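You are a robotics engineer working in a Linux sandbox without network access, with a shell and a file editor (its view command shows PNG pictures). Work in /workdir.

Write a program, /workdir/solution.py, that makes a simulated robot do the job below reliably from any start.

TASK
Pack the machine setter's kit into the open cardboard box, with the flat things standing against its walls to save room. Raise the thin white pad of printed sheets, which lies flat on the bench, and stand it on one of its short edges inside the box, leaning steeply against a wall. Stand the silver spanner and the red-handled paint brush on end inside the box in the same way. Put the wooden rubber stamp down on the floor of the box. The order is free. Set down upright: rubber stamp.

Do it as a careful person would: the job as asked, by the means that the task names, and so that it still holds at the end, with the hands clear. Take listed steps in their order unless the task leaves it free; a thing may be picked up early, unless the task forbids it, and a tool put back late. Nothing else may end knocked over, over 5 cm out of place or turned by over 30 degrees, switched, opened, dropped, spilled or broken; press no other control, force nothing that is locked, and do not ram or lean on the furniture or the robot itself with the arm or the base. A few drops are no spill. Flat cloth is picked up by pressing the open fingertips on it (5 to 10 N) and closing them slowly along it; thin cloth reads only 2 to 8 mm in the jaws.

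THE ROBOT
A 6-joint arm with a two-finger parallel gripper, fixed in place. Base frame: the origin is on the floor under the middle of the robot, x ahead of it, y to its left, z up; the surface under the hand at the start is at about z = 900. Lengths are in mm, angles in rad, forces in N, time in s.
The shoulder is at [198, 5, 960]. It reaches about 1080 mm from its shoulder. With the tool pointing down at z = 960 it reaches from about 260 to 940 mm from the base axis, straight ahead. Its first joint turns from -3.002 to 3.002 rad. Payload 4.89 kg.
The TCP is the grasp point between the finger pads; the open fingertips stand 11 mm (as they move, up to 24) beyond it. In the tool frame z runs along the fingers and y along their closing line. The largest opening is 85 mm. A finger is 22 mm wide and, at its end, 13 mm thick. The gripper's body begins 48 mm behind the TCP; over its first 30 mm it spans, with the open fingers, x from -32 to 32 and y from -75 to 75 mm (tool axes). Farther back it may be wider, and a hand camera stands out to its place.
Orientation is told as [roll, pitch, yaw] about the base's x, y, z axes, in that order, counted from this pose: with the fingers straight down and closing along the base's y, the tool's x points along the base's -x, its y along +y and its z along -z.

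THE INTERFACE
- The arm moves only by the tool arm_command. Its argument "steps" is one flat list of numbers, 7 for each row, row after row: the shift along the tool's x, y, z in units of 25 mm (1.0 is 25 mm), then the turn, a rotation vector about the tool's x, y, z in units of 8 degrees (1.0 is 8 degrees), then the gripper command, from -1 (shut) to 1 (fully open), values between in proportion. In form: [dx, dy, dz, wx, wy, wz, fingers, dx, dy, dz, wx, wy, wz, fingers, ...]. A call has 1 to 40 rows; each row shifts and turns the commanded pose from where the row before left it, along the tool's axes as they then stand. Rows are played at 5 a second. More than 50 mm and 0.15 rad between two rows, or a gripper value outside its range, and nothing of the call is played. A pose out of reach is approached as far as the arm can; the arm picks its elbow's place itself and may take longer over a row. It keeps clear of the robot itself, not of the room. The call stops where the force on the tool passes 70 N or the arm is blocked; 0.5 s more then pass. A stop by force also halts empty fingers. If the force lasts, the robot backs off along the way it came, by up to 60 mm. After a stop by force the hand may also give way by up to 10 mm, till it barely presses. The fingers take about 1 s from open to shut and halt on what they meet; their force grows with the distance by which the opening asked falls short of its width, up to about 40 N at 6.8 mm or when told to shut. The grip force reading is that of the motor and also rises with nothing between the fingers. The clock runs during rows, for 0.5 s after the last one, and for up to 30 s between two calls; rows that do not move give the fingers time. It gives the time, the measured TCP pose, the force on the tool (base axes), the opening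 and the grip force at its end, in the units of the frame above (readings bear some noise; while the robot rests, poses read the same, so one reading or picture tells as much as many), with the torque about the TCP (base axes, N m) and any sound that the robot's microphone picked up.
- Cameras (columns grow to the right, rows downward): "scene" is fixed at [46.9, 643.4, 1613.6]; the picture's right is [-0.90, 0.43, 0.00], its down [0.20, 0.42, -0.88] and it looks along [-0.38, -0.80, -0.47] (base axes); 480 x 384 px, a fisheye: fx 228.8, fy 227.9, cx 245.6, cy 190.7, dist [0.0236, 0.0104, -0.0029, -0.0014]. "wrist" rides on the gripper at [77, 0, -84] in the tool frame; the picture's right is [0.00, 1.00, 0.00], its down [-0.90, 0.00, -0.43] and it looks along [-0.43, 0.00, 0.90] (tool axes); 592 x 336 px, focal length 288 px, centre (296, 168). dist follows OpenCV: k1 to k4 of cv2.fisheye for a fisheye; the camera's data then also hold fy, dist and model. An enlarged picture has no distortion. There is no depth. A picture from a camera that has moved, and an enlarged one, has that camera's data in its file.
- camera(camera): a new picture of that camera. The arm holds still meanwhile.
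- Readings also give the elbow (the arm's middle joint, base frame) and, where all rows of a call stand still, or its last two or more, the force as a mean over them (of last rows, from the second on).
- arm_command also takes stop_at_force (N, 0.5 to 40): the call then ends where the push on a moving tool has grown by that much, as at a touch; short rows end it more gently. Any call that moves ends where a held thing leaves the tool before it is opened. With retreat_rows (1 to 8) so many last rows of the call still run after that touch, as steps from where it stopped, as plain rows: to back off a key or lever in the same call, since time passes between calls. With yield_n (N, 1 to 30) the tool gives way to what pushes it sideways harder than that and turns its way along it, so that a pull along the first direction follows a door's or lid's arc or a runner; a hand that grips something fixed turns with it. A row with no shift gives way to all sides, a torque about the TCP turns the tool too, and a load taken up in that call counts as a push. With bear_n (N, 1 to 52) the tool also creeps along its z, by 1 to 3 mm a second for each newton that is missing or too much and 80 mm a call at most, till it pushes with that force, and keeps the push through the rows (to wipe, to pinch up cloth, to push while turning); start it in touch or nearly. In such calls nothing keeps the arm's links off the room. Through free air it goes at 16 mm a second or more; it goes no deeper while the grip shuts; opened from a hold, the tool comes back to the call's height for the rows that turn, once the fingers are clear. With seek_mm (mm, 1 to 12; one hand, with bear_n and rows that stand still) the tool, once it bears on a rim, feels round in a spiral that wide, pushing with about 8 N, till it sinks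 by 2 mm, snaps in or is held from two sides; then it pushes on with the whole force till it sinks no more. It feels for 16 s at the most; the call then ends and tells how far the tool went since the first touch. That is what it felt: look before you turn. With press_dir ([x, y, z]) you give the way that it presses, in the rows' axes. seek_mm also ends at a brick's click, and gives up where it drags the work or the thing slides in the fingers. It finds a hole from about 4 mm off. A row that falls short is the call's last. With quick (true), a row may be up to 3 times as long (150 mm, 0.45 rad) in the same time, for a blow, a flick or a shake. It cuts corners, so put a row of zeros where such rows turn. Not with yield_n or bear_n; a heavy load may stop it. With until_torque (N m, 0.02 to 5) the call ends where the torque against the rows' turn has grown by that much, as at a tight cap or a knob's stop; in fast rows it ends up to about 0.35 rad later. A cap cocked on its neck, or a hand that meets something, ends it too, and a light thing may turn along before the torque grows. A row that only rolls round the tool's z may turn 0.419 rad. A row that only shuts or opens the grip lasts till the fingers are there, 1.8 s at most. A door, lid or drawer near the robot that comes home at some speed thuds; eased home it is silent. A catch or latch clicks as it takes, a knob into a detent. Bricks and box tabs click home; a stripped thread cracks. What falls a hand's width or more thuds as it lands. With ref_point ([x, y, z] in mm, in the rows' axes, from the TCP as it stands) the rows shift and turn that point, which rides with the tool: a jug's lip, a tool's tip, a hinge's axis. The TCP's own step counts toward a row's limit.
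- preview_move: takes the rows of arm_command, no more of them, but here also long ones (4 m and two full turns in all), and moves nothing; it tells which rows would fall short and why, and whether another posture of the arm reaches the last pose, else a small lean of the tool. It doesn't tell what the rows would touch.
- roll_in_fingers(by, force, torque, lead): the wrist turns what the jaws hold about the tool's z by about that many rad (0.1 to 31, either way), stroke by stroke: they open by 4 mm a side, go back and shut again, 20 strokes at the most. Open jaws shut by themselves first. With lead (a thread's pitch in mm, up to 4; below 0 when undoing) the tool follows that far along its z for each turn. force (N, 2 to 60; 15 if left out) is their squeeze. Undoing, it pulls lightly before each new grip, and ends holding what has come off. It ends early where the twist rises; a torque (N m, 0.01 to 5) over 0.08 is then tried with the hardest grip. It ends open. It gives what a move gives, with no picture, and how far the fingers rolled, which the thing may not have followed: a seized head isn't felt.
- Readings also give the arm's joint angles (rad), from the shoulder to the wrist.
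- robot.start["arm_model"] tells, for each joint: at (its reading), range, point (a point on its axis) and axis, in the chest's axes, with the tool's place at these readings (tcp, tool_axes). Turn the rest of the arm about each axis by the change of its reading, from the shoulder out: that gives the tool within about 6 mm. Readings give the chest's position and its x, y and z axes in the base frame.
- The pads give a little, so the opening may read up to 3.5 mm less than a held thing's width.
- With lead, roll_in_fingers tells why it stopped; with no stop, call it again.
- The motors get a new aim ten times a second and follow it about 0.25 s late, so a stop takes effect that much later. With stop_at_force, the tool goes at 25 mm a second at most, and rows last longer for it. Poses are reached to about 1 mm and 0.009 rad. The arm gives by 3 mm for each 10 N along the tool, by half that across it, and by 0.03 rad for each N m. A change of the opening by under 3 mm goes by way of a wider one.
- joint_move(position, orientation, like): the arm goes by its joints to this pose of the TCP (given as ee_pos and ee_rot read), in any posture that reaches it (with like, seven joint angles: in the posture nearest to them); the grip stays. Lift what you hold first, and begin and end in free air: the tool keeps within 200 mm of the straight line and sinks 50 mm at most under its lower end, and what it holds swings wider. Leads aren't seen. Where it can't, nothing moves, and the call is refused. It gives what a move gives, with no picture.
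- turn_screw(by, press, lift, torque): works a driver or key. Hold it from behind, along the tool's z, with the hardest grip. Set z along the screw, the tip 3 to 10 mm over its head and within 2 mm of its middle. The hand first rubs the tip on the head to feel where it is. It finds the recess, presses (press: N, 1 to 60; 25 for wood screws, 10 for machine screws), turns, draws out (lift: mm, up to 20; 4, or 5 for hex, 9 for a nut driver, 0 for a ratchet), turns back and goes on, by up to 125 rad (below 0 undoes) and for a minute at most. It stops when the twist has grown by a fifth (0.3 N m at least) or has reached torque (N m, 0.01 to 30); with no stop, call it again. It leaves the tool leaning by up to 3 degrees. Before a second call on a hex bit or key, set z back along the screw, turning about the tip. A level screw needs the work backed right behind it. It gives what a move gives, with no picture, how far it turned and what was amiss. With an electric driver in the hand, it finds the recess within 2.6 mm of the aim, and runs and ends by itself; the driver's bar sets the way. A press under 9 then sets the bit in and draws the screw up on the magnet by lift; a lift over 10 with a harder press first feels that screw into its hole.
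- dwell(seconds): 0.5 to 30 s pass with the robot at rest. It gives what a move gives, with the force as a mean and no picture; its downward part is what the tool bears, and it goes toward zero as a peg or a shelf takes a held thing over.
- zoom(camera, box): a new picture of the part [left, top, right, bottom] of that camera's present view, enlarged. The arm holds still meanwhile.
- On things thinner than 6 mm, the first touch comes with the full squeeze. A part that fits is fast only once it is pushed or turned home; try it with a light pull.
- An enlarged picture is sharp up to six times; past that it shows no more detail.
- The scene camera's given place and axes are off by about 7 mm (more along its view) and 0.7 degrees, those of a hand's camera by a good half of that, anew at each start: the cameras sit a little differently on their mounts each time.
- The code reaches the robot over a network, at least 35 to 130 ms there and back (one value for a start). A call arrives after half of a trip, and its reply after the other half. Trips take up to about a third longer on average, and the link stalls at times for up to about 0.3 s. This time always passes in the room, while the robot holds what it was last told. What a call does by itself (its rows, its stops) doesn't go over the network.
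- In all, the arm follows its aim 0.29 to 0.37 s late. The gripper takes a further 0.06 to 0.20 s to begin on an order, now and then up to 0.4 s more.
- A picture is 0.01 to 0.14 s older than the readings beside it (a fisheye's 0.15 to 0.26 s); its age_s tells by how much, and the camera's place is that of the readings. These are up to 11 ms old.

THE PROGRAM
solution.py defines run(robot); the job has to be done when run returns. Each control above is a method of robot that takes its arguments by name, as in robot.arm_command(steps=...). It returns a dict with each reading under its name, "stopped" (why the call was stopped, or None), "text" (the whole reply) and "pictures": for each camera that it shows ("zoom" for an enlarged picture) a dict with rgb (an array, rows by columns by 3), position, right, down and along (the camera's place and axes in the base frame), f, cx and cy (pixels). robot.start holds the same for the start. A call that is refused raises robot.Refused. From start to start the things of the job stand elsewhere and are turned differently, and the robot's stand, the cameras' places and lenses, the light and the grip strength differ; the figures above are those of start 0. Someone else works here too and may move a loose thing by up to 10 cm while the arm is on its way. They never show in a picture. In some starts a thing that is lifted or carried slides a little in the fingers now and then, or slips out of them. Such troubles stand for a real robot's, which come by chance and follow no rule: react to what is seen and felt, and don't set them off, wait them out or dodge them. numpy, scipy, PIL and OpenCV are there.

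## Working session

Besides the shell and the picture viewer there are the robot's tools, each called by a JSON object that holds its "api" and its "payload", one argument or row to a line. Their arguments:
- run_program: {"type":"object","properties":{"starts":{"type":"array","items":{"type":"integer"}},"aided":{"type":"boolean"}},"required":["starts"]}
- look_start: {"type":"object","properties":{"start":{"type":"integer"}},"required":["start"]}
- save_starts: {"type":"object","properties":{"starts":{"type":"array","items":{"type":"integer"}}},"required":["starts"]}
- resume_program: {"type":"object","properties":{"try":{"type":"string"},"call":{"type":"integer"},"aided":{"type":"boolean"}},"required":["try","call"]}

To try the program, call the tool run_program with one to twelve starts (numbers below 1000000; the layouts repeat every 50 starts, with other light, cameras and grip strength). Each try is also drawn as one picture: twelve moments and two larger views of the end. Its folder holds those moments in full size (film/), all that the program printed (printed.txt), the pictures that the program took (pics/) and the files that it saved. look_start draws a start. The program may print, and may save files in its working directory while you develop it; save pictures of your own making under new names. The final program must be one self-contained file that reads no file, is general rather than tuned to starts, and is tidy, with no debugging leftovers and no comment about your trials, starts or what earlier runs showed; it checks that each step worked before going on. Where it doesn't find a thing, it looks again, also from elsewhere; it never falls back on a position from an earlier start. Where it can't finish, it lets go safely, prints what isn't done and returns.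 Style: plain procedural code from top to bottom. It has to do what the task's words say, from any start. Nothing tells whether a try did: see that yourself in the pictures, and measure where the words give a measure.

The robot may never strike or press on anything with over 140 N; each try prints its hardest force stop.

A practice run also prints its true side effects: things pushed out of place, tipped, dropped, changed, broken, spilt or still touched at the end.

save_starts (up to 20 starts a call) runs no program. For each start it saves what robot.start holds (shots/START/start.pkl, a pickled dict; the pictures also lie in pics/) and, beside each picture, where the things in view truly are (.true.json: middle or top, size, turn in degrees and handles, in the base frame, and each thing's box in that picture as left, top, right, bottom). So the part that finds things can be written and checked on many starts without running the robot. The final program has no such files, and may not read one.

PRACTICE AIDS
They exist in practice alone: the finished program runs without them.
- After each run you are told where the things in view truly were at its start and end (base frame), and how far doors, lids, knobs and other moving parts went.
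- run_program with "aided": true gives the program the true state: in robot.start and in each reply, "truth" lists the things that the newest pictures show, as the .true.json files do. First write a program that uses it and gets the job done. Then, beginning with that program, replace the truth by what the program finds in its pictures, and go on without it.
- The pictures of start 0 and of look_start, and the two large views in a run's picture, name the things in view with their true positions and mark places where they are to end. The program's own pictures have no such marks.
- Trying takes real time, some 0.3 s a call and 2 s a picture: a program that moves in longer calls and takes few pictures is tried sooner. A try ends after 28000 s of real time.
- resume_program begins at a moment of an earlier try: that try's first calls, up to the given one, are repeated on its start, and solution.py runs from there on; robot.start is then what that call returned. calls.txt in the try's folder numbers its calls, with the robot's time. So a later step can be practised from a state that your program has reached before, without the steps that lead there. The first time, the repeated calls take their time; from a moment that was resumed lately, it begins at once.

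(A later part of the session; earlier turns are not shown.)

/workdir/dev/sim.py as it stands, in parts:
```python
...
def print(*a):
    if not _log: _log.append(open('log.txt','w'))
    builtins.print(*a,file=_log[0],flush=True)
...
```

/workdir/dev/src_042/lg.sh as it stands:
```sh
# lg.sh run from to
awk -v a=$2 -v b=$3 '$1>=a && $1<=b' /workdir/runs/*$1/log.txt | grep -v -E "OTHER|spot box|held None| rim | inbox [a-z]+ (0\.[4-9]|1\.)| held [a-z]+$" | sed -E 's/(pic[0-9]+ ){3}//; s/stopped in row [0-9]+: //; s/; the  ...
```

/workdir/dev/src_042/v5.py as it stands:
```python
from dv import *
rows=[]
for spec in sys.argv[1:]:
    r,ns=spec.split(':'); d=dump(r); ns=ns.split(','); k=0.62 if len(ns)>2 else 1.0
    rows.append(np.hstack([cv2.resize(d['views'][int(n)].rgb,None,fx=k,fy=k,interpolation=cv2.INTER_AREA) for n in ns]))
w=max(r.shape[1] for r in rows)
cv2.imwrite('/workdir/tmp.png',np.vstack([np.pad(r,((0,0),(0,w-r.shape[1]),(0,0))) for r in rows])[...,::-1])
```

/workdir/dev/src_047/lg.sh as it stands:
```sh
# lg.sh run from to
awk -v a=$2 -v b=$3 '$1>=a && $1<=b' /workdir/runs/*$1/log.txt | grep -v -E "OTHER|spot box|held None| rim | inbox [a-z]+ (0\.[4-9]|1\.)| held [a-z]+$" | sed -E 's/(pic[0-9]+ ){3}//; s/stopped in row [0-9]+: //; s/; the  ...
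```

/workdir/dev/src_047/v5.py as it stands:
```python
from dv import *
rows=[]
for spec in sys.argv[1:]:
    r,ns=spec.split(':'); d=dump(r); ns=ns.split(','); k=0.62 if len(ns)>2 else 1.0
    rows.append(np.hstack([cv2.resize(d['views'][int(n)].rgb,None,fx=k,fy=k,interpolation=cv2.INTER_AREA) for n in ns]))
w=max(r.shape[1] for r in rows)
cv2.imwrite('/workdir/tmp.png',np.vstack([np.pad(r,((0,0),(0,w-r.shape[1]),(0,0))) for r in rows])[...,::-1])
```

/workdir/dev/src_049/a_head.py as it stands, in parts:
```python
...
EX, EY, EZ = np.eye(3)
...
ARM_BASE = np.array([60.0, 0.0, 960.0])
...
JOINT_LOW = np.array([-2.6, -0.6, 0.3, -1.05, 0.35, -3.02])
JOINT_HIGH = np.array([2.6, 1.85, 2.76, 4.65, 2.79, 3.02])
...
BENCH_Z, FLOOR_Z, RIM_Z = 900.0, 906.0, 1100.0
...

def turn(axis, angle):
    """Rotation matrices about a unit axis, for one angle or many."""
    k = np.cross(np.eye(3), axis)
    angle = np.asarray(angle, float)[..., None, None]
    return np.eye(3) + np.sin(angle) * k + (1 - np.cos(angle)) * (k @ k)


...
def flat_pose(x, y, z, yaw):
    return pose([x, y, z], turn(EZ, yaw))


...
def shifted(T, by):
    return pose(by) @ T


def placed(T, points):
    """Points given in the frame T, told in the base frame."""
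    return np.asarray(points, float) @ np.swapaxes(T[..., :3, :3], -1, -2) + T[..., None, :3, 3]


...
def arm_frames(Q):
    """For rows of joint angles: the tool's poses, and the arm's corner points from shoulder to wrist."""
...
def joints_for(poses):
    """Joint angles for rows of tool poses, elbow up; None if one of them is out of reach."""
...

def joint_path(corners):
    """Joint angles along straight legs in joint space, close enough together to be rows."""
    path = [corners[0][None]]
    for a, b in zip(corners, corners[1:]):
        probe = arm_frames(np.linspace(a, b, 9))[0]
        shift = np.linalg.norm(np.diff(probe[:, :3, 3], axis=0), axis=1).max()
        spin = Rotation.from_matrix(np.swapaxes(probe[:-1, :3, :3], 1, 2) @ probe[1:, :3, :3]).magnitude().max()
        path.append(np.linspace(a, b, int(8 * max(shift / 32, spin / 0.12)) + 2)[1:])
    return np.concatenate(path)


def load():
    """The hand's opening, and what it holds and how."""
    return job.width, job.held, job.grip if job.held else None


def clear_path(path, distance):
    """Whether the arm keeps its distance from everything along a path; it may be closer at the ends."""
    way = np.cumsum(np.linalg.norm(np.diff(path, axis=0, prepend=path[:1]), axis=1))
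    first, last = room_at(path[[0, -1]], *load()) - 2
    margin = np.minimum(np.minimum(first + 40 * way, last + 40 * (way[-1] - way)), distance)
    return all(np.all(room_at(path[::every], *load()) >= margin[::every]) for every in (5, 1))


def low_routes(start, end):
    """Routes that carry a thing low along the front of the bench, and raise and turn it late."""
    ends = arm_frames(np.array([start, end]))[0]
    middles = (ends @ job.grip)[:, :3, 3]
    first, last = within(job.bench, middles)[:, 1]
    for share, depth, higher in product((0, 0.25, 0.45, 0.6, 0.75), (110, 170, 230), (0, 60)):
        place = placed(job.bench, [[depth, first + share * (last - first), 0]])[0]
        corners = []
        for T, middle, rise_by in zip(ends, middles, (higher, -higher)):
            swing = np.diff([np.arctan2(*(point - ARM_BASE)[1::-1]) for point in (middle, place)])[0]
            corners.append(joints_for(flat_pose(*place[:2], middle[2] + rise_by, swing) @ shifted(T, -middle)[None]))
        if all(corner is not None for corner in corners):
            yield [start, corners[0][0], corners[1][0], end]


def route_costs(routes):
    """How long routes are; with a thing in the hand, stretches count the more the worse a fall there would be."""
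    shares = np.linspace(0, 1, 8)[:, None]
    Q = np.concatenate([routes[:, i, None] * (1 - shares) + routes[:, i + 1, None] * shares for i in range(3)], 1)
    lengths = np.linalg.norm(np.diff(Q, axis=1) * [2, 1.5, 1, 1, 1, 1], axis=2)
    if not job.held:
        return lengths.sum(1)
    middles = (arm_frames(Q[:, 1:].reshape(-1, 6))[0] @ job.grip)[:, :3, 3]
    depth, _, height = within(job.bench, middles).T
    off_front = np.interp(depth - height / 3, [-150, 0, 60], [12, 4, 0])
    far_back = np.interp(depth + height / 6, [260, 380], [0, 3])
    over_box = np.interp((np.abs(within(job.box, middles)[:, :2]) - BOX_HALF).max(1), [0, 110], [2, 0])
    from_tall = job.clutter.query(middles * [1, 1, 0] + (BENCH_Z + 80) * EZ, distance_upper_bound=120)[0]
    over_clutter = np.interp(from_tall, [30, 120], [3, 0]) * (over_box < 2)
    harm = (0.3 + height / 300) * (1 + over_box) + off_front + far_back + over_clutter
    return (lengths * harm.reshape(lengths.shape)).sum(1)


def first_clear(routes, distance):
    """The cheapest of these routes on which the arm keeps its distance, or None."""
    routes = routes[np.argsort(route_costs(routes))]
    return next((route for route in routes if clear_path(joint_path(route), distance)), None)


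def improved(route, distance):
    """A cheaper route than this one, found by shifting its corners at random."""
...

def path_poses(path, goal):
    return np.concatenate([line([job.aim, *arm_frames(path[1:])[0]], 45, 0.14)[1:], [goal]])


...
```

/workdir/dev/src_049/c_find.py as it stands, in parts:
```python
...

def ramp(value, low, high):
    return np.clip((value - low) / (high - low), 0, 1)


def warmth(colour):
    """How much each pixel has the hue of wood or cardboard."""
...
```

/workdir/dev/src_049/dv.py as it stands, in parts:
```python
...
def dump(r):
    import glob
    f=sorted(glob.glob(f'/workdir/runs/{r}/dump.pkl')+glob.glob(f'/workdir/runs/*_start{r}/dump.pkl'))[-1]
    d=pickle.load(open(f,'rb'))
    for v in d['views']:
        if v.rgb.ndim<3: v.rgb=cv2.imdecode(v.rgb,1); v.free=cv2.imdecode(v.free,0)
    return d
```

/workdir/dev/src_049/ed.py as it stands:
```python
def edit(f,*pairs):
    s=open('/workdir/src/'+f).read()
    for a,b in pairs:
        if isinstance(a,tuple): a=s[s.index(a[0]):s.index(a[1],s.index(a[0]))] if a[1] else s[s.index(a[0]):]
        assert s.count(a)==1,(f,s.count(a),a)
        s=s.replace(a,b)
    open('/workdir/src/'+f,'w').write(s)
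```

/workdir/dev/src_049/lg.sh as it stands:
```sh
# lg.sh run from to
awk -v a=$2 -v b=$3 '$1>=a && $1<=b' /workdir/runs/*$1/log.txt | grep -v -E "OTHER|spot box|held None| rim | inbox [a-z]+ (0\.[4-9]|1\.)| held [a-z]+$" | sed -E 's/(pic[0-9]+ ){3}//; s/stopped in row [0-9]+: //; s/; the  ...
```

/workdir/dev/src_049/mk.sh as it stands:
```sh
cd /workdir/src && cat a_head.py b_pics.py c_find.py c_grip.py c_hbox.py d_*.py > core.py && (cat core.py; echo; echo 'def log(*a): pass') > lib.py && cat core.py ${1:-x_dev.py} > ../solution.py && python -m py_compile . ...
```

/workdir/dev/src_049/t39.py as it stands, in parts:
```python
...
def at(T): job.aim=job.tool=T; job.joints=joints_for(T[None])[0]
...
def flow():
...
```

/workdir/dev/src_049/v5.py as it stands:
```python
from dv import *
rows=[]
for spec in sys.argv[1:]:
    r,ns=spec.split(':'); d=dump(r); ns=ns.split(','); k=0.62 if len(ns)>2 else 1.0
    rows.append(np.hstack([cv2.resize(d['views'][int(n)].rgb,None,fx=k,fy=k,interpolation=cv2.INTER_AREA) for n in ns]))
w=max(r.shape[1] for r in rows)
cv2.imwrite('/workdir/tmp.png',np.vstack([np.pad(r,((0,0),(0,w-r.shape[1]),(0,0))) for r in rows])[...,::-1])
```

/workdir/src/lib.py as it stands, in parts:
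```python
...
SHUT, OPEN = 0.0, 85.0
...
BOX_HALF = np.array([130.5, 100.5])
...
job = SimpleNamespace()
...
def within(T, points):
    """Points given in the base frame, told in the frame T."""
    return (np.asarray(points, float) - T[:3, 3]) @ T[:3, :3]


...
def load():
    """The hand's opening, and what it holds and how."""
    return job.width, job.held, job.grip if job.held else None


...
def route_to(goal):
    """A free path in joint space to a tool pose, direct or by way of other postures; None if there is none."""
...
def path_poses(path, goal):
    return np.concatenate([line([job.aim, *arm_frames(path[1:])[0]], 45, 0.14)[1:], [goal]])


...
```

```bash
cd /workdir/src; python t48.py | cut -c1-150; python - <<'E'
import pickle,numpy as np
rows=pickle.load(open('/tmp/drops.pkl','rb'))
for r in rows:
    if r[0]!='stamp': print(r[0],r[1][4:],r[2].round(),'tilt',round(r[3]),'off',None if r[4] is None else (r[4]-r[2]*[1,1,0]).round(),r[5],r[6],'BOX' if r[7] else '')
E
```

```text
Counter({'spanner': 152, 'brush': 143, 'stamp': 124, 'pad': 95}) Counter({'spanner': 45, 'brush': 29, 'stamp': 23, 'pad': 22})
033_start134 [ 197. -540.  130.] tilt 0 [-0.  0.] off [-52.  34.  16.] 89 3.8 
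033_start135 [ 183. -177.  185.] tilt 0 [ 0. -0.] off [18. -3. 45.] 0 23.4 BOX
033_start138 [186. -98. 291.] tilt 0 [0. 0.] off [-34. -65.  28.] 108 19.2 BOX
033_start141 [ 233. -150.  127.] tilt 0 [0. 0.] off [-6.  0. 45.] 0 22.4 BOX
035_start153 [ 137. -283.  165.] tilt 15 [-0.2  0.1] off [-75. -29.  16.] 89 14.2 
035_start153 [ 153. -350.  110.] tilt 65 [0.1 0.9] off [ 56. -23.  39.] 0 16.4 
035_start160 [ 143. -345.  102.] tilt 14 [-0.2  0. ] off [ 69. -63.  16.] 89 10.0 
039_start166 [193. -59. 126.] tilt 30 [-0.5  0. ] off [ 4. 65. 22.] 89 19.6 BOX
039_start166 [160. 315. 110.] tilt 52 [-0.7 -0.4] off [60. 43. 16.] 89 18.9 
039_start171 [ 193. -552.  206.] tilt 16 [ 0.1 -0.3] off [121. 105.  16.] 89 24.0 
042_start208 [  61. -564.  128.] tilt 0 [-0.  0.] off [-56.  82.  21.] 110 4.4 
043_start219 [203. -54. 292.] tilt 30 [-0.5  0.1] off [ 83. -56.  22.] 89 16.9 BOX
043_start220 [ 162. -175.  281.] tilt 8 [-0.1 -0.1] off [ -97. -297.   16.] 89 13.3 
043_start227 [214.  14. 214.] tilt 0 [ 0. -0.] off [  7. -77.  30.] 112 23.2 BOX
047_start269 [200. -55. 118.] tilt 30 [-0.5  0.1] off [-4.  7. 45.] 0 19.5 BOX
047_start276 [ 163. -361.  202.] tilt 9 [-0.1 -0.1] off [-20.  56.  39.] 0 14.5 
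049_start346 [ 156. -390.  254.] tilt 13 [-0.2 -0.1] off [-199. -475. -884.] 89 16.5 
049_start348 [ 358. -661.  126.] tilt 50 [ 0.7 -0.4] off [ -38. -535. -884.] 89 9.7 
049_start349 [159.  -9. 289.] tilt 0 [0. 0.] off [  13. -108.   28.] 108 24.2 BOX
049_start349 [164. 182. 261.] tilt 14 [-0.1  0.2] off [-56. -80.  28.] 108 16.3 BOX
049_start349 [ 96. 546. 130.] tilt 0 [ 0. -0.] off [ 6. -1. 39.] 0 3.4 
049_start350 [ 178. -143.  132.] tilt 40 [-0.5  0.4] off [-33.  63.  39.] 0 13.6 
049_start350 [ 194. -185.  240.] tilt 18 [-0.2  0.2] off [-53. -48.  22.] 89 14.5 
brush start134 [131. 262.  41.] tilt 42 off None  2.4 
brush start134 [128. 265.  41.] tilt 42 off None  2.1 
spanner start135 [130. 107. 365.] tilt 30 off [-374. -156. -756.] 179 16.8 
pad start137 [111. 239. 374.] tilt 39 off [ 59. -79.   3.] 180 18.0 
brush start138 [122. 361.  41.] tilt 42 off [74. 19.  8.] 0 2.3 
brush start138 [120. 363.  93.] tilt 42 off [77. 16.  8.] 0 3.9 
pad start141 [128. 244. 134.] tilt 57 off [ 26. -34.   3.] 0 22.0 
spanner start141 [147. 657. 130.] tilt 0 off [-8. 18.  4.] 1 8.2 
spanner start141 [226. -99. 363.] tilt 20 off [  5. 117.   4.] 179 18.7 
pad start153 [174. 235. 368.] tilt 21 off [  3. 217.   3.] 180 21.8 
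brush start157 [ 340. -102.  420.] tilt 34 off [ 10. -46. 106.] 64 18.0 BOX
pad start157 [164.   0. 363.] tilt 20 off [ 47. 162.   3.] 180 28.3 
pad start157 [161. 265. 209.] tilt 37 off [-15.  -9.   3.] 0 25.0 
pad start157 [136. -89. 324.] tilt 8 off [ 0.  0. 78.] 105 26.2 BOX
brush start159 [151. 473.  99.] tilt 3 off [-27.  75.   8.] 0 7.4 
pad start159 [ 89. 312. 143.] tilt 62 off [ 2. 21.  3.] 0 24.5 
pad start159 [192. 326. 275.] tilt 38 off [-0.  1.  3.] 0 21.4 
brush start160 [285. 524.  48.] tilt 0 off [-81.  23.   8.] 0 2.7 
brush start160 [256.   3. 412.] tilt 39 off [-93. -60.  14.] 179 21.8 BOX
brush start160 [192. 213. 413.] tilt 43 off [-139.  131.   11.] 3 17.4 
pad start160 [ 56.   1. 267.] tilt 8 off [ 0.  1. 78.] 106 30.0 BOX
spanner start160 [101. 714.  52.] tilt 47 off None  2.7 
brush start162 [181. 463. 128.] tilt 0 off [ -3. -28.   8.] 0 6.6 
spanner start162 [209. 233. 141.] tilt 34 off [-21. -11.   4.] 1 19.7 
spanner start162 [167. 164. 146.] tilt 35 off [-28.   2.   4.] 1 12.4 
brush start166 [212. 475.  45.] tilt 35 off None  2.5 
spanner start166 [184. 674.  93.] tilt 47 off [-43.  31.   4.] 1 3.6 
spanner start166 [298. -58. 231.] tilt 22 off [ 38. -42.  77.] 96 31.4 BOX
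brush start167 [128. 359. 213.] tilt 28 off [91. 96.  8.] 0 19.9 
spanner start167 [235. 586. 107.] tilt 36 off [-76. 152.   4.] 1 13.0 
brush start168 [ 55. 521.  92.] tilt 42 off [70. 27.  8.] 0 3.7 
pad start168 [161. 225. 231.] tilt 38 off [ -3. -12.   3.] 0 18.7 
spanner start168 [198. 604.  94.] tilt 47 off [-46.  26.   4.] 1 3.8 
spanner start168 [215. 497. 143.] tilt 38 off [-59. 112.   4.] 1 13.6 
pad start171 [194. -20. 376.] tilt 9 off [-68. 179.   3.] 0 18.3 
spanner start171 [204. 607.  92.] tilt 0 off [ 4. -0.  4.] 1 3.3 
spanner start171 [198. 582. 132.] tilt 0 off [-5. 40.  4.] 1 14.2 
brush start172 [ 13. 533.  41.] tilt 42 off [  40. -576.  115.] 79 2.2 BOX
brush start172 [ 66. -40. 235.] tilt 34 off [-13.  -3. 115.] 79 39.2 BOX
spanner start172 [172.  42. 379.] tilt 23 off [ -0. 277.   4.] 179 17.5 
pad start173 [100.  19. 216.] tilt 1 off [-31. -13.  78.] 106 35.5 BOX
spanner start210 [143. 689. 131.] tilt 15 off [3. 2. 4.] 1 9.6 
brush start215 [115. 644.  94.] tilt 42 off [ 155. -697.  116.] 83 3.4 BOX
brush start215 [278. -41. 353.] tilt 24 off [ -8. -12. 116.] 83 20.6 BOX
spanner start215 [219. 683. 133.] tilt 14 off [-18.  10.   4.] 1 11.7 
spanner start215 [208. 237. 334.] tilt 23 off [91. 63.  4.] 1 17.6 
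brush start219 [112. 480. 162.] tilt 30 off [-79.  64.   8.] 2 10.2 
spanner start219 [168. 223. 301.] tilt 16 off [ 76. 110.   4.] 1 13.9 
spanner start219 [305. -76. 235.] tilt 30 off [-35.  43.  10.] 179 22.9 BOX
spanner start219 [170. 178. 322.] tilt 14 off [29. 59.  4.] 179 13.1 
spanner start219 [115. 283.  86.] tilt 48 off [ 40. -44.   4.] 179 9.7 
spanner start219 [178. 294.  93.] tilt 47 off [ 113. -110.    4.] 179 3.6 
spanner start219 [229.  64. 367.] tilt 25 off [ 62. 120.   4.] 179 13.2 
spanner start219 [206. 114. 327.] tilt 25 off [ 88. 132.   4.] 1 10.9 
brush start220 [225. 610. 128.] tilt 0 off [-59.  -9.   8.] 0 12.7 
brush start220 [133. -49. 421.] tilt 11 off [-62.  -9.  97.] 54 22.8 BOX
brush start221 [220.  51. 403.] tilt 12 off [63. 22.  8.] 0 18.7 
brush start221 [247.  57. 340.] tilt 11 off [-25.  64.   8.] 0 11.9 
spanner start221 [194. 605.  40.] tilt 0 off [2. 1. 4.] 1 2.1 
spanner start221 [200. 569. 130.] tilt 0 off [-11.  -6.   4.] 1 9.2 
spanner start221 [157. 355. 219.] tilt 15 off [ 40. 102.   4.] 1 14.3 
spanner start221 [197. 433. 130.] tilt 0 off [-5. -2.  4.] 1 6.1 
brush start224 [297. 583.  85.] tilt 0 off [-10. -17.   8.] 0 4.3 
brush start224 [197. 477.  91.] tilt 42 off [ 0. 79.  8.] 0 3.7 
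spanner start227 [151. 697.  80.] tilt 30 off [-0.  1.  4.] 1 13.8 
pad start229 [115. 329. 150.] tilt 52 off [70. 12.  3.] 0 15.6 
spanner start229 [148. 637. 131.] tilt 1 off [-31.  10.   4.] 1 8.8 
brush start219 [ 80. 484.  92.] tilt 42 off [73. 32.  8.] 0 3.5 
spanner start219 [226.   1. 380.] tilt 29 off [  1. 319.   4.] 1 15.1 
spanner start219 [175. 427.  77.] tilt 39 off [ 14. -59.   4.] 1 12.2 
brush start267 [216. 452.  94.] tilt 42 off None  8.2 
pad start267 [ 309. -112.  379.] tilt 8 off [-0. -1. 78.] 106 16.1 BOX
spanner start267 [234. 276. 274.] tilt 32 off [-65. 120.   4.] 1 13.3 
spanner start267 [127. 356.  94.] tilt 47 off [40. 29.  4.] 1 3.8 
spanner start267 [ 104. -128.  157.] tilt 29 off [-12.  48.  79.] 83 38.4 BOX
brush start269 [121. 398. 142.] tilt 36 off [12.  6.  8.] 0 12.2 
spanner start276 [196. 363. 224.] tilt 32 off [-112.  104.    4.] 1 13.3 
brush start346 [221. 478.  42.] tilt 35 off None  2.1 
pad start346 [ 70. 338. 118.] tilt 62 off [58.  0.  3.] 0 3.4 
spanner start346 [149. 425. 186.] tilt 28 off [-11.  20.   4.] 1 11.9 
spanner start346 [277. -15. 362.] tilt 15 off [51. 60.  4.] 1 17.9 
spanner start349 [150. 616.  93.] tilt 0 off [-59.  66.   4.] 179 3.4 
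spanner start349 [ 92. 653. 159.] tilt 11 off [-1. 29.  4.] 179 12.9 
spanner start349 [100. 714.  93.] tilt 47 off [ 51. -27.   4.] 1 11.2 
brush start350 [222.  27. 348.] tilt 25 off [-47. 121.   8.] 0 11.8 
pad start350 [ 237. -266.  210.] tilt 10 off [-66.  30.   3.] 0 21.5 BOX
spanner start350 [180. 470.  96.] tilt 35 off [ -57. -122.    4.] 179 29.7 
pad start351 [180.  -2. 195.] tilt 7 off [  4. -23.  47.] 31 26.9 BOX
spanner start351 [122. 465.  87.] tilt 51 off [43. 95.  4.] 1 9.4 
spanner start351 [111. 585.  94.] tilt 47 off [ 49. -24.   4.] 1 3.7 
pad start352 [137. -82. 210.] tilt 2 off [-4. -2. 80.] 90 30.6 BOX
pad start353 [184. 347. 271.] tilt 22 off [40. 50.  3.] 0 16.3 
pad start353 [189. 348. 217.] tilt 36 off [  4. -40.   3.] 0 15.5 
pad start353 [154. 324. 372.] tilt 37 off [84. 34.  3.] 0 17.7 
pad start353 [199. 144. 372.] tilt 10 off [-84. 170.   3.] 180 21.9 
spanner start353 [204.  69. 352.] tilt 11 off [ 2. 67. 12.] 90 16.3 
```

```bash
cd /workdir/src; cat > t50.py <<'E'
# route profiles on the real layouts
from t39 import *
import t39
prof=[]
def to(T):
    t0=time.time(); p=route_to(T)
    if p is not None and job.held:
        P=path_poses(p,T); m=(P@job.grip)[:,:3,3]; d=within(job.bench,m)
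        out=(np.abs(within(job.box,m)[:,:2])-BOX_HALF).max(1)
        prof.append((job.held,d,out,time.time()-t0))
    at(T); return '' if p is not None else 'NOROUTE '
t39.to=to
for k in ks[int(sys.argv[1])::int(sys.argv[2])]:
    job.__dict__.update(pickle.loads(pickle.dumps(rows[k]))); job.packed=set(); job.failed=[]; job.pad_place=None; job.lost=set(); job.fits={}; job.held=None; job.box_shifted=False
    job.dice=np.random.default_rng(1); job.gap=job.width=OPEN
    n=len(prof); o=flow(); s=''
    for name,d,out,t in prof[n:]:
        hi=(d[:,2]>130)&(out>-20)
        s+=f' | {name[:2]} {len(d)/5:.1f}s hi {hi.sum()/5:.1f}s dep {d[hi,0].min():.0f} h {d[:,2].max():.0f} low {np.median(d[~hi,2]):.0f} c{t:.0f}'
    print(k,'NOROUTE' in o,s,flush=True)
pickle.dump(prof,open('/tmp/prof%s.pkl'%sys.argv[1],'wb'))
E
export OMP_NUM_THREADS=1 OPENBLAS_NUM_THREADS=1; (timeout 500 python t50.py 0 4 > /tmp/a.txt 2>&1 &  timeout 500 python t50.py 2 4 > /tmp/b.txt 2>&1; wait); cat /tmp/a.txt /tmp/b.txt
```

```text
0 False  | st 5.2s hi 2.6s dep 121 h 270 low 100 c6 | br 5.8s hi 2.8s dep 168 h 340 low 79 c4 | pa 7.0s hi 2.6s dep 162 h 312 low 103 c10 | sp 7.2s hi 3.2s dep 183 h 317 low 56 c4
4 False  | st 6.2s hi 2.0s dep 141 h 272 low 93 c3 | br 6.6s hi 2.8s dep 175 h 340 low 81 c4 | pa 6.2s hi 3.2s dep 175 h 345 low 305 c11 | sp 5.8s hi 2.6s dep 152 h 333 low 93 c4
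8 False  | st 5.0s hi 2.2s dep 131 h 270 low 93 c3 | br 7.6s hi 4.4s dep 137 h 340 low 114 c4 | pa 10.6s hi 6.4s dep 157 h 305 low 110 c10 | sp 6.6s hi 3.0s dep 152 h 317 low 84 c6
12 False  | st 6.4s hi 2.8s dep 163 h 270 low 94 c4 | br 6.8s hi 3.0s dep 148 h 340 low 77 c7 | pa 7.8s hi 5.0s dep 169 h 307 low 120 c12 | sp 9.8s hi 6.8s dep 138 h 317 low 111 c13
16 False  | st 4.6s hi 1.6s dep 114 h 270 low 91 c3 | br 6.2s hi 2.8s dep 120 h 340 low 78 c6 | pa 7.0s hi 3.6s dep 122 h 307 low 105 c13 | sp 6.6s hi 1.6s dep 146 h 317 low 73 c8
20 False  | st 4.8s hi 2.4s dep 117 h 270 low 100 c3 | br 9.8s hi 3.6s dep 126 h 340 low 62 c6 | pa 6.8s hi 3.6s dep 163 h 305 low 91 c8 | sp 6.6s hi 2.2s dep 171 h 317 low 78 c6
34 False  | st 8.6s hi 3.6s dep 116 h 270 low 93 c4 | br 8.4s hi 5.0s dep 147 h 340 low 88 c8 | pa 8.2s hi 4.2s dep 135 h 313 low 105 c17 | sp 5.8s hi 2.2s dep 148 h 317 low 80 c7
39 False  | st 4.6s hi 1.6s dep 120 h 270 low 86 c4 | br 7.8s hi 4.4s dep 133 h 340 low 109 c5 | pa 8.4s hi 5.2s dep 139 h 309 low 113 c14 | sp 7.4s hi 3.4s dep 133 h 317 low 67 c6
44 False  | st 5.0s hi 2.2s dep 161 h 270 low 96 c5 | br 6.4s hi 3.4s dep 162 h 340 low 89 c6 | pa 7.0s hi 3.4s dep 175 h 314 low 106 c13 | sp 6.2s hi 2.0s dep 153 h 317 low 84 c4
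48 False  | st 5.2s hi 2.6s dep 131 h 270 low 97 c3 | br 6.2s hi 2.8s dep 137 h 340 low 70 c5 | pa 6.8s hi 4.4s dep 149 h 314 low 119 c11 | sp 7.2s hi 4.2s dep 179 h 317 low 59 c4
2 False  | st 5.6s hi 2.2s dep 114 h 270 low 108 c3 | br 9.2s hi 3.8s dep 173 h 340 low 86 c5 | pa 9.0s hi 4.0s dep 141 h 305 low 109 c13 | sp 12.4s hi 5.0s dep 161 h 317 low 73 c5
6 False  | st 4.2s hi 2.6s dep 124 h 274 low 199 c3 | br 6.6s hi 4.6s dep 108 h 343 low 216 c6 | pa 6.2s hi 3.2s dep 156 h 305 low 95 c6 | sp 7.2s hi 2.8s dep 159 h 317 low 66 c6
10 False  | st 4.6s hi 1.8s dep 133 h 270 low 94 c2 | br 7.0s hi 3.6s dep 169 h 340 low 76 c4 | pa 11.6s hi 6.4s dep 140 h 306 low 110 c10 | sp 9.2s hi 4.6s dep 160 h 317 low 83 c7
14 False  | st 3.8s hi 1.6s dep 117 h 270 low 123 c5 | br 10.0s hi 4.8s dep 140 h 340 low 105 c8 | pa 7.2s hi 4.4s dep 139 h 305 low 111 c8 | sp 7.2s hi 3.6s dep 150 h 317 low 72 c5
18 False  | st 5.6s hi 3.4s dep 129 h 270 low 109 c5 | br 9.2s hi 3.8s dep 170 h 340 low 71 c9 | pa 8.0s hi 4.2s dep 139 h 312 low 108 c12 | sp 6.8s hi 2.2s dep 150 h 317 low 84 c9
22 False  | st 7.4s hi 2.6s dep 139 h 270 low 93 c6 | br 11.2s hi 5.4s dep 111 h 340 low 83 c5 | pa 6.0s hi 3.0s dep 166 h 305 low 96 c5 | sp 12.4s hi 4.6s dep 173 h 317 low 74 c8
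37 False  | st 5.2s hi 2.4s dep 145 h 270 low 104 c3 | br 6.2s hi 2.6s dep 166 h 340 low 79 c5 | pa 6.0s hi 3.0s dep 181 h 356 low 305 c10 | sp 11.6s hi 5.6s dep 152 h 317 low 70 c16
41 False  | st 5.6s hi 1.8s dep 120 h 270 low 98 c4 | br 7.8s hi 3.2s dep 127 h 340 low 71 c7 | pa 7.8s hi 4.0s dep 144 h 305 low 103 c15 | sp 8.6s hi 2.6s dep 161 h 317 low 72 c7
46 False  | st 7.4s hi 3.8s dep 135 h 270 low 99 c5 | br 6.4s hi 3.2s dep 156 h 340 low 220 c7 | pa 6.2s hi 3.4s dep 141 h 305 low 99 c7 | sp 9.6s hi 2.8s dep 157 h 317 low 62 c9
```

```bash
cd /workdir/src; sh lg.sh 049_start353 500 2000 150 | grep -n "spanner" | head -40; python v5.py 049_start353:64,70
```

```text
19: 611 move spanner slide call210
20: 622 spot spanner 1.09 [989.5 197.2 904.5 y89.7] err [-0.8 -1.5] 0.7 tilt 1 pic58
22: 630 spot spanner 0.55 [981.1 196.4 904.5 y84.5] err [-1.7 6.9] -4.5 tilt 1 pic59
23: 640 MOVED spanner [988. 198. 904.] 89.00 -> [961. 175. 904.] 76.00 tilt 1 pic60
24: 640 spot spanner 1.06 [962.9 175.2 904.5 y75.9] err [ 0.6 -1.8] -0.1 tilt 1 pic60
25: 646 spot spanner 0.83 [964.8 174.1 904.5 y75.9] err [ 0.1 -3.9] -0.1 tilt 1 pic61
26: 646 move spanner take call224
27: 653 spot spanner 1.05 [963.6 175.1 904.5 y76.3] err [ 0.7 -2.5] 0.3 tilt 1 pic62
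31: 681 call235 STOP the held thing left the tool [] rows 35 p [497.4, -401.2, 1251.9] w 0.0 held spanner since 16.3
32: 681 call235 SLIP spanner [21.4 -0.8 55. ] -> [124.9 27.8 322. ] w 0.0 tilt 90 since 16.3 z 1251.9
33: 681 setback spanner the spanner slipped out of the fingers call235
34: 685 MOVED spanner [962. 172. 972.] 77.00 -> [ 546. -355. 912.] 78.00 tilt 90 pic64
35: 685 spot spanner 0.28 [549.8 -359.4 904.5 y-102.1] err [-3.5 -4.6] 179.9 tilt 90 pic64
36: 708 deep spanner 0.35 [384.6 -447.1 980.8 y-177.0] pic69 err [-123.7 138.8] 105.0 tilt 90 my 69 dz 69 pic69
37: 733 spot spanner 0.35 [775.4 -595.4 904.5 y135.3] err [-187.4 -274.4] 57.3 tilt 90 pic70
38: 739 spot spanner 0.30 [156.5 -255.2 904.5 y-9.4] err [ 16.6 401.7] -87.4 tilt 90 pic71
39: 745 spot spanner 0.45 [614.1 -702.0 904.5 y-122.4] err [-325.3 -138.8] 159.6 tilt 90 pic72
40: 750 spot spanner 0.41 [780.9 -712.2 904.5 y49.6] err [-300.5 -304.1] -28.4 tilt 90 pic73
41: 808 spot spanner 0.52 [1045.5 -135.6 904.5 y137.2] err [ 318.4 -443. ] 59.2 tilt 90 pic89
42: 825 spot spanner 0.26 [1069.0 -161.7 904.5 y137.9] err [ 297.8 -471.4] 59.9 tilt 90 pic90
43: 825 setback spanner the spanner was not found call293
44: 833 spot spanner 0.29 [547.2 -360.2 904.5 y77.8] err [-4.8 -2.3] -0.2 tilt 90 pic91
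45: 849 deep spanner 0.35 [390.6 -445.7 986.2 y177.6] pic96 err [-121. 133.2] 99.6 tilt 90 my 77 dz 74 pic96
46: 876 spot spanner 0.37 [775.8 -595.4 904.5 y135.5] err [-187.4 -274.8] 57.5 tilt 90 pic97
47: 882 spot spanner 0.36 [547.4 -361.7 904.5 y-99.1] err [-6.3 -2.8] -177.1 tilt 90 pic98
48: 887 spot spanner 0.42 [604.6 -696.9 904.5 y-117.5] err [-322.3 -128.4] 164.5 tilt 90 pic99
49: 892 spot spanner 0.35 [383.8 -825.1 904.5 y47.8] err [-493.6 60.9] -30.2 tilt 90 pic100
50: 946 spot spanner 0.54 [1039.7 -128.1 904.5 y136.3] err [ 324.6 -435.7] 58.3 tilt 90 pic114
51: 960 spot spanner 0.25 [1043.1 -137.0 904.5 y137.1] err [ 316.6 -440.9] 59.1 tilt 90 pic115
52: 960 setback spanner the spanner was not found call347
53: 968 spot spanner 0.32 [548.0 -359.6 904.5 y77.9] err [-4.1 -2.9] -0.1 tilt 90 pic116
54: 984 deep spanner 0.35 [398.9 -436.6 981.7 y-120.7] pic121 err [-110.4 126.9] 161.3 tilt 90 my 69 dz 70 pic121
55:1011 spot spanner 0.33 [546.3 -358.2 904.5 y75.1] err [-3.1 -1. ] -2.9 tilt 90 pic122
56:1016 spot spanner 0.34 [138.3 -244.6 904.5 y173.7] err [ 23.2 421.8] 95.7 tilt 90 pic123
57:1022 spot spanner 0.45 [613.3 -701.2 904.5 y-122.6] err [-324.6 -137.8] 159.4 tilt 90 pic124
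58:1028 spot spanner 0.34 [384.8 -824.3 904.5 y46.5] err [-492.6 60.1] -31.5 tilt 90 pic125
59:1086 spot spanner 0.51 [1047.1 -137.6 904.5 y137.5] err [ 316.8 -444.9] 59.5 tilt 90 pic141
60:1100 spot spanner 0.26 [1042.1 -137.1 904.5 y137.1] err [ 316.3 -439.9] 59.1 tilt 90 pic142
61:1100 setback spanner the spanner was not found call405
62:1108 spot spanner 0.32 [334.9 -277.5 904.5 y52.5] err [ 31.9 222.6] -25.5 tilt 90 pic143
```

View /workdir/tmp.png

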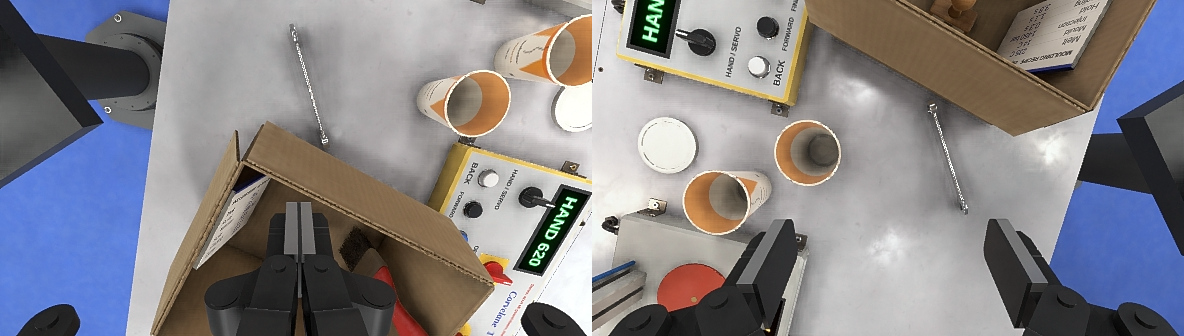

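```bash
cd /workdir/src; PYTHONPATH=. python - <<'E'
from ed import edit
s=open('a_head.py').read()
a=s.index('def joint_path(corners):'); b=s.index('def load():')
s=s[:a]+'''def rows_between(tools):
    """How many rows it takes to get from each of these tool poses to the next."""
    change = np.diff(tools, axis=-3)
    shift, spin = np.linalg.norm(change[..., :3, 3], axis=-1), np.linalg.norm(change[..., :3, :3], axis=(-2, -1))
    return np.maximum(shift / 32, spin / 0.17)


def joint_path(corners):
    """Joint angles along straight legs in joint space, close enough together to be rows."""
    path = [corners[0][None]]
    for a, b in zip(corners, corners[1:]):
        path.append(np.linspace(a, b, int(8 * rows_between(arm_frames(np.linspace(a, b, 9))[0]).max()) + 2)[1:])
    return np.concatenate(path)


'''+s[b:]
a=s.index('def low_routes(start, end):'); b=s.index('def path_poses(path, goal):')
s=s[:a]+'''def low_routes(start, end):
    """Routes that carry a thing low along the bench, turn it there and raise it last."""
    ends = arm_frames(np.array([start, end]))[0]
    middles = (ends @ job.grip)[:, :3, 3]
    first, last = within(job.bench, middles)[:, 1]
    for share, depth, higher, halfway in product((0, 0.25, 0.45, 0.6, 0.75), (130, 190, 250), (0, 50), (0.2, 0.5)):
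        place = placed(job.bench, [[depth, first + share * (last - first), 0]])[0]
        heights = np.interp([0, halfway, 1], [0, 1], middles[:, 2]) + [higher, 0, 0]
        corners = []
        for k, height in zip((0, 1, 1), heights):
            swing = np.diff([np.arctan2(*(point - ARM_BASE)[1::-1]) for point in (middles[k], place)])[0]
            corners.append(joints_for(flat_pose(*place[:2], height, swing) @ shifted(ends[k], -middles[k])[None]))
        if all(corner is not None for corner in corners):
            yield [start, *np.concatenate(corners), end]


def beyond_box(points):
    """How far points lie outside the box's walls, as seen from above."""
    return (np.abs(within(job.box, points)[..., :2]) - BOX_HALF).max(-1)


def harm_of_fall(points):
    """How bad it would be to lose a thing at these points: high up, near an edge of the bench, or over clutter."""
    depth, along, height = np.moveaxis(within(job.bench, points), -1, 0)
    from_edge = np.min([depth, along - job.bench_ends[0], job.bench_ends[1] - along], 0)
    off_edge = 12 * np.exp(np.minimum(-3 * from_edge / np.maximum(height, 30), 0.7))
    far_back = np.interp(depth + height / 6, [260, 380], [0, 3])
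    from_tall = job.clutter.query(points * [1, 1, 0] + (BENCH_Z + 80) * EZ, distance_upper_bound=120)[0]
    beside = np.interp(beyond_box(points), [-40, 0], [0, 1])
    return 2 * (height / 300) ** 2 + beside * (off_edge + far_back + np.interp(from_tall, [30, 120], [3, 0]))


def route_costs(routes):
    """How long routes take; a stretch counts more where it passes low by the box, or where a fall would do harm."""
    Q = np.linspace(routes[:, :-1], routes[:, 1:], 6, axis=2)
    tools = arm_frames(Q.reshape(-1, 6))[0].reshape(*Q.shape[:3], 4, 4)
    points = (tools @ job.grip if job.held else tools)[..., :3, 3]
    points = (points[:, :, 1:] + points[:, :, :-1]) / 2
    by_box = np.interp(beyond_box(points), [40, 150], [1.5, 0]) * ramp(points[..., 2], RIM_Z + 60, RIM_Z)
    weights = 0.3 + by_box + (harm_of_fall(points) if job.held else 0)
    return (weights.sum(2) * rows_between(tools).max(2)).sum(1)


def first_clear(routes, distance):
    """The cheapest of these routes on which the arm keeps its distance, or None."""
    routes = routes[np.argsort(route_costs(routes))]
    return next((route for route in routes if clear_path(joint_path(route), distance)), None)


def improved(route, distance):
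    """A cheaper route than this one, found by shifting its corners at random."""
    for spread in np.geomspace(0.3, 0.05, 24):
        routes = np.repeat(route[None], 60, 0)
        moved = (job.dice.uniform(size=(60, 3, 6)) < 0.6) & (job.dice.uniform(size=(60, 3, 1)) < 0.5)
        routes[:, 1:-1] = np.clip(route[1:-1] + job.dice.normal(0, spread, moved.shape) * moved, JOINT_LOW, JOINT_HIGH)
        cheaper = routes[route_costs(routes) < route_costs(route[None])]
        better = first_clear(np.concatenate([cheaper, [route]]), distance)
        route = route if better is None else better
    return route


def route_to(goal):
    """A free path in joint space to a tool pose, direct or by way of other postures; None if there is none."""
    start, end = job.joints, joints_for(goal[None])[0]
    pairs = [np.linspace(start, end, 4)[1:3]]
    for tuck, rise_by, first, last in product((0.4, 0.7, 1.0), (-0.5, -0.25, 0, 0.25), (0, 0.15), (0.85, 1)):
        pairs.append(start + np.outer((first, last), end - start) + [0, -tuck, tuck - rise_by, -rise_by, 0, 0])
    for spread in np.linspace(0.05, 0.7, 500):
        shares = np.sort(job.dice.uniform(0, 1, (2, 1)), 0) + job.dice.normal(0, spread / 2, (2, 6))
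        bulge = job.dice.normal(0, spread, (job.dice.integers(1, 3), 6)) * [0.3, 0.6, 0.6, 0.8, 0.5, 0.3]
        pairs.append(start + np.clip(shares, 0, 1) * (end - start) + bulge)
    routes = [[start, *np.linspace(*pair, 3), end] for pair in np.clip(pairs, JOINT_LOW, JOINT_HIGH)]
    routes += low_routes(start, end) if job.held else []
    for distance in (22, 12, 4):
        route = first_clear(np.array(routes), distance)
        if route is not None:
            return joint_path(improved(route, distance) if job.held else route)
    return None


'''+s[b:]
open('a_head.py','w').write(s)
edit('c_find.py',('''def ramp(value, low, high):
    return np.clip((value - low) / (high - low), 0, 1)


''',''))
edit('a_head.py',('''def turn(axis, angle):''','''def ramp(value, low, high):
    return np.clip((value - low) / (high - low), 0, 1)


def turn(axis, angle):'''))
E
sh mk.sh; grep -n "route_to\|def sweep_to" -A0 b_pics.py; sed -n '/def sweep_to/,/^def survey_views/p' b_pics.py
export OMP_NUM_THREADS=1 OPENBLAS_NUM_THREADS=1; (timeout 550 python t50.py 0 4 > /tmp/a.txt 2>&1 &  timeout 550 python t50.py 2 4 > /tmp/b.txt 2>&1; wait); cat /tmp/a.txt /tmp/b.txt
```

```text
90:def sweep_to(spot, tilt):
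def sweep_to(spot, tilt):
    """Swing the camera high over a spot, looking `tilt` rad outward, and take a picture; None if it can't."""
    out = unit((spot - ARM_BASE) * [1, 1, 0])
    for z in np.arange(1430, 1300, -10):
        place = np.array([spot[0], spot[1], z])
        goal = camera_pose(place, place + out * np.tan(tilt) - EZ, turn(EZ, 12 * DEG) @ out)
        Q = joints_for(goal[None])
        if Q is not None:
            path = joint_path([job.joints, Q[0]])
            links, radii = link_balls(arm_frames(path)[1])
            room = (from_mast(links) - radii).min(1)
            if room.min() >= min(room[0], 6):
                play(path_poses(path, goal))
                return snap()
    return None


def edge_points(view):
    """Where the pale bench top meets the blue floor, on the plane of the top."""
    colour = blur(view.rgb.astype(np.float32), 0.8)
    blue = (colour[..., 2] - colour[..., 0]) / (colour[..., 2] + colour[..., 0] + 10)
    floor = cv2.morphologyEx((blue > 0.27).astype(np.uint8), cv2.MORPH_OPEN, np.ones((5, 5)))
    shade = colour[..., 0]
    bright, dark = cv2.dilate(shade, np.ones((7, 7))), cv2.erode(shade, np.ones((7, 7)))
    pale = cv2.morphologyEx(((np.abs(blue) < 0.15) & (shade > 80)).astype(np.uint8), cv2.MORPH_OPEN, np.ones((7, 7)))
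    near = (cv2.dilate(floor, np.ones((7, 7))) & cv2.dilate(pale, np.ones((7, 7))) & view.free) > 0
    level = np.where(near, shade - (bright + dark) / 2, np.nan)
    spots = []
    for step, a, b in (((1, 0), level[:, :-1], level[:, 1:]), ((0, 1), level[:-1], level[1:])):
        v, u = np.nonzero(a * b < 0)
        spots.append(np.column_stack([u, v]) + np.outer(a[v, u] / (a[v, u] - b[v, u]), step))
    return at_height(view, np.vstack(spots), BENCH_Z)


def find_bench(views):
    """Set the bench's frame: origin on its front edge, x into the bench, y along the edge."""
    points = np.vstack([edge_points(view) for view in views])[:, :2]
    most, bins = 0, np.arange(200, 650, 3)
    for angle in np.arange(-65, 65, 0.5) * DEG:
        counts = np.convolve(np.histogram(points @ heading(angle)[:2], bins)[0], [1, 2, 1], "same")
        if counts.max() > most:
            most, edge = counts.max(), (angle, bins[counts.argmax()] + 1.5)
    if most < 150:
        return False
    for width in (6, 3, 2):
        on_edge = points[np.abs(points @ heading(edge[0])[:2] - edge[1]) < width]
        edge = least_squares(lambda e: on_edge @ heading(e[0])[:2] - e[1], edge, loss="soft_l1").x
    job.bench = pose(heading(edge[0]) * edge[1] + BENCH_Z * EZ, turn(EZ, edge[0]))
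    job.bench_ends = np.percentile(on_edge @ job.bench[:2, 1], [0.5, 99.5])
    return True


def ray_miss(a, b, spots_a, spots_b, fix):
    """For matched spots of two views: by how many pixels their rays miss, and at what height."""
    camera_a, camera_b = a.given @ fix, b.given @ fix
    way_a, way_b = rays(a, spots_a, camera_a), rays(b, spots_b, camera_b)
    base, normal = camera_b[:3, 3] - camera_a[:3, 3], np.cross(way_a, way_b)
    sine = np.linalg.norm(normal, axis=1)
    far_a, far_b = ((np.cross(base, way) * normal).sum(1) / sine ** 2 for way in (way_b, way_a))
    return normal @ base / sine / np.hypot(far_a, far_b) * a.lens[0, 0], camera_a[2, 3] + far_a * way_a[:, 2]


def calibrate(views):
    """Find how the camera really sits on the hand, from features that several views share."""
    sift = cv2.SIFT_create(1200, contrastThreshold=0.02, enable_precise_upscale=True)
    marks = [sift.detectAndCompute(cv2.cvtColor(view.rgb, cv2.COLOR_RGB2GRAY), view.free) for view in views]
    pairs = []
    for i, j in zip(*np.triu_indices(len(views), 1)):
        base = between(views[i].given, views[j].given)
        if not 60 < base < 600 or min(len(marks[i][0]), len(marks[j][0])) < 10:
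            continue
        found = [m for m, n in cv2.BFMatcher().knnMatch(marks[i][1], marks[j][1], k=2) if m.distance < 0.8 * n.distance]
        if len(found) >= 5:
            spots_a = np.array([marks[i][0][m.queryIdx].pt for m in found])
            spots_b = np.array([marks[j][0][m.trainIdx].pt for m in found])
            miss, z = ray_miss(views[i], views[j], spots_a, spots_b, np.eye(4))
            sound = (np.abs(miss) < 8) & (z > 700) & (z < 1200)
            pairs.append((views[i], views[j], spots_a[sound], spots_b[sound]))

    def fix_of(x):
        return pose(x[:3], Rotation.from_rotvec(x[3:] * 0.002).as_matrix())

    def misses(x):
        return np.concatenate([ray_miss(*pair, fix_of(x))[0] for pair in pairs] + [0.08 * x])

    x = np.zeros(6)
    for scale in (2.0, 0.7, 0.3):
        x = least_squares(misses, x, loss="cauchy", f_scale=scale).x
    job.camera_fix, job.calibrated = fix_of(x), True
    for view in views:
        view.pose = view.given @ job.camera_fix


def balance_white(views):
    """Find the camera's colour cast from the grey of the bench."""
    colours = np.vstack([np.log(view.rgb[::4, ::4].reshape(-1, 3) + 20.0) for view in views])
    tints = colours - colours.mean(1, keepdims=True)
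    pale = (np.abs(tints).max(1) < 0.12) & (colours.min(1) > np.log(140)) & (colours.max(1) < np.log(255))
    job.cast = np.median(tints[pale], 0).astype(np.float32)


def surface_points(views, masks, heights):
    """Points on the edges of what the views show, by sweeping a level plane through these heights."""
    details = []
    for view, mask in zip(views, masks):
        grey = log_colour(view).mean(2)
        detail = blur(grey, 0.9) - blur(grey, 2.5)
        details.append(detail / np.sqrt(cv2.blur(detail ** 2, (7, 7)) + 1e-5) * mask)
    clouds = []
    for view, detail in zip(views, details):
        others = np.argsort([between(other.pose, view.pose) for other in views])[1:5]
        v, u = np.nonzero(detail ** 2 > 0.7)
        v, u = v[(u + v) % 2 == 0], u[(u + v) % 2 == 0]
        scores = np.zeros((len(heights), len(others), len(u)), np.float32)
        for (k, z), (n, other) in product(enumerate(heights), enumerate(others)):
            warp = plane_map(views[other], pose(z * EZ)) @ np.linalg.inv(plane_map(view, pose(z * EZ)))
            seen = cv2.warpPerspective(details[other], warp, detail.shape[::-1], flags=cv2.WARP_INVERSE_MAP | 1)
            unlike = cv2.subtract(seen, detail)
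            scores[k, n] = 1 - cv2.blur(cv2.multiply(unlike, unlike), (7, 7))[v, u]
        scores = np.sort(scores, 1)[:, -2:].mean(1)
        level, best = scores.argmax(0), scores.max(0)
        rival = np.where(np.abs(np.arange(len(heights))[:, None] - level) > 2, scores, -1).max(0)
        sure = (best > 0.62) & (best - rival > 0.2) & (level > 0)
        clouds.append(at_height(view, np.column_stack([u, v])[sure], heights[level[sure]]))
    points = np.vstack(clouds)
    votes = sum((cKDTree(cloud).query(points, distance_upper_bound=7)[0] < 7).astype(int) for cloud in clouds)
    return points[votes >= 2]


def survey_views(shift=0.0):
0 False  | st 3.0s hi 1.8s dep 203 h 270 low 270 c2 | br 5.0s hi 2.0s dep 214 h 340 low 83 c4 | pa 8.8s hi 4.0s dep 171 h 305 low 109 c9 | sp 5.6s hi 2.2s dep 211 h 317 low 67 c3
4 False  | st 5.0s hi 1.4s dep 171 h 270 low 103 c3 | br 5.6s hi 2.6s dep 171 h 340 low 83 c3 | pa 8.8s hi 3.0s dep 181 h 321 low 119 c10 | sp 5.8s hi 1.8s dep 187 h 345 low 88 c5
8 False  | st 4.4s hi 1.8s dep 143 h 282 low 115 c2 | br 7.0s hi 3.2s dep 147 h 340 low 87 c12 | pa 11.4s hi 4.6s dep 133 h 305 low 117 c11 | sp 6.6s hi 1.6s dep 158 h 317 low 75 c5
12 False  | st 5.0s hi 1.4s dep 172 h 270 low 93 c3 | br 6.0s hi 2.2s dep 188 h 340 low 89 c6 | pa 10.2s hi 4.2s dep 159 h 305 low 118 c11 | sp 9.6s hi 1.8s dep 174 h 317 low 64 c15
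16 False  | st 4.0s hi 1.8s dep 144 h 281 low 118 c3 | br 5.6s hi 2.0s dep 141 h 340 low 88 c5 | pa 10.0s hi 4.4s dep 148 h 309 low 112 c13 | sp 6.4s hi 1.8s dep 140 h 317 low 72 c5
20 False  | st 3.2s hi 1.8s dep 164 h 270 low 268 c3 | br 10.2s hi 2.0s dep 190 h 340 low 82 c7 | pa 5.0s hi 2.2s dep 179 h 305 low 102 c7 | sp 6.8s hi 1.4s dep 192 h 317 low 81 c5
34 False  | st 8.0s hi 2.2s dep 139 h 295 low 275 c5 | br 5.4s hi 2.0s dep 119 h 340 low 87 c6 | pa 9.6s hi 4.2s dep 130 h 307 low 113 c15 | sp 6.6s hi 1.2s dep 138 h 317 low 86 c5
39 False  | st 5.0s hi 1.8s dep 108 h 272 low 90 c4 | br 6.8s hi 2.6s dep 135 h 340 low 107 c7 | pa 10.8s hi 4.6s dep 101 h 305 low 117 c13 | sp 6.2s hi 2.0s dep 161 h 317 low 70 c6
44 False  | st 4.6s hi 2.2s dep 205 h 286 low 110 c4 | br 5.4s hi 2.0s dep 209 h 340 low 85 c3 | pa 7.8s hi 3.6s dep 204 h 305 low 112 c9 | sp 6.6s hi 1.8s dep 211 h 317 low 73 c4
48 False  | st 4.2s hi 1.6s dep 171 h 270 low 127 c2 | br 5.2s hi 2.0s dep 175 h 340 low 93 c6 | pa 9.2s hi 4.0s dep 173 h 307 low 105 c15 | sp 6.6s hi 2.2s dep 180 h 317 low 65 c4
2 False  | st 4.8s hi 1.6s dep 164 h 270 low 100 c2 | br 9.4s hi 3.2s dep 186 h 340 low 80 c5 | pa 11.4s hi 4.2s dep 160 h 305 low 118 c11 | sp 13.0s hi 2.0s dep 187 h 317 low 72 c6
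6 False  | st 4.6s hi 2.0s dep 171 h 270 low 116 c3 | br 7.6s hi 1.6s dep 208 h 340 low 100 c8 | pa 5.2s hi 2.4s dep 145 h 305 low 100 c7 | sp 7.2s hi 2.0s dep 185 h 317 low 94 c9
10 False  | st 4.4s hi 1.6s dep 145 h 270 low 100 c17 | br 6.4s hi 2.4s dep 143 h 340 low 70 c5 | pa 7.0s hi 3.2s dep 155 h 305 low 112 c9 | sp 8.4s hi 2.8s dep 126 h 321 low 313 c10
14 False  | st 3.4s hi 2.0s dep 146 h 270 low 264 c4 | br 8.2s hi 3.0s dep 191 h 388 low 99 c11 | pa 5.2s hi 2.2s dep 95 h 306 low 98 c9 | sp 7.0s hi 1.6s dep 128 h 317 low 62 c7
18 False  | st 3.6s hi 2.0s dep 99 h 285 low 270 c2 | br 9.4s hi 2.8s dep 143 h 340 low 83 c8 | pa 10.4s hi 3.0s dep 128 h 310 low 119 c13 | sp 6.6s hi 1.8s dep 189 h 317 low 96 c5
22 False  | st 6.0s hi 1.4s dep 175 h 272 low 99 c5 | br 10.4s hi 2.2s dep 176 h 340 low 89 c10 | pa 5.4s hi 2.4s dep 189 h 305 low 108 c6 | sp 8.8s hi 2.2s dep 180 h 317 low 72 c5
37 False  | st 4.8s hi 1.6s dep 159 h 287 low 101 c3 | br 5.0s hi 2.6s dep 166 h 340 low 90 c3 | pa 5.8s hi 2.2s dep 174 h 305 low 268 c10 | sp 11.2s hi 2.6s dep 116 h 317 low 74 c9
41 False  | st 3.8s hi 2.2s dep 130 h 270 low 262 c3 | br 6.6s hi 2.4s dep 167 h 340 low 81 c6 | pa 10.6s hi 4.6s dep 168 h 305 low 114 c12 | sp 8.6s hi 2.8s dep 187 h 317 low 64 c6
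46 False  | st 5.8s hi 1.6s dep 190 h 277 low 101 c3 | br 6.2s hi 2.4s dep 216 h 340 low 119 c7 | pa 5.8s hi 2.6s dep 195 h 305 low 103 c6 | sp 7.6s hi 2.4s dep 207 h 317 low 77 c5
```

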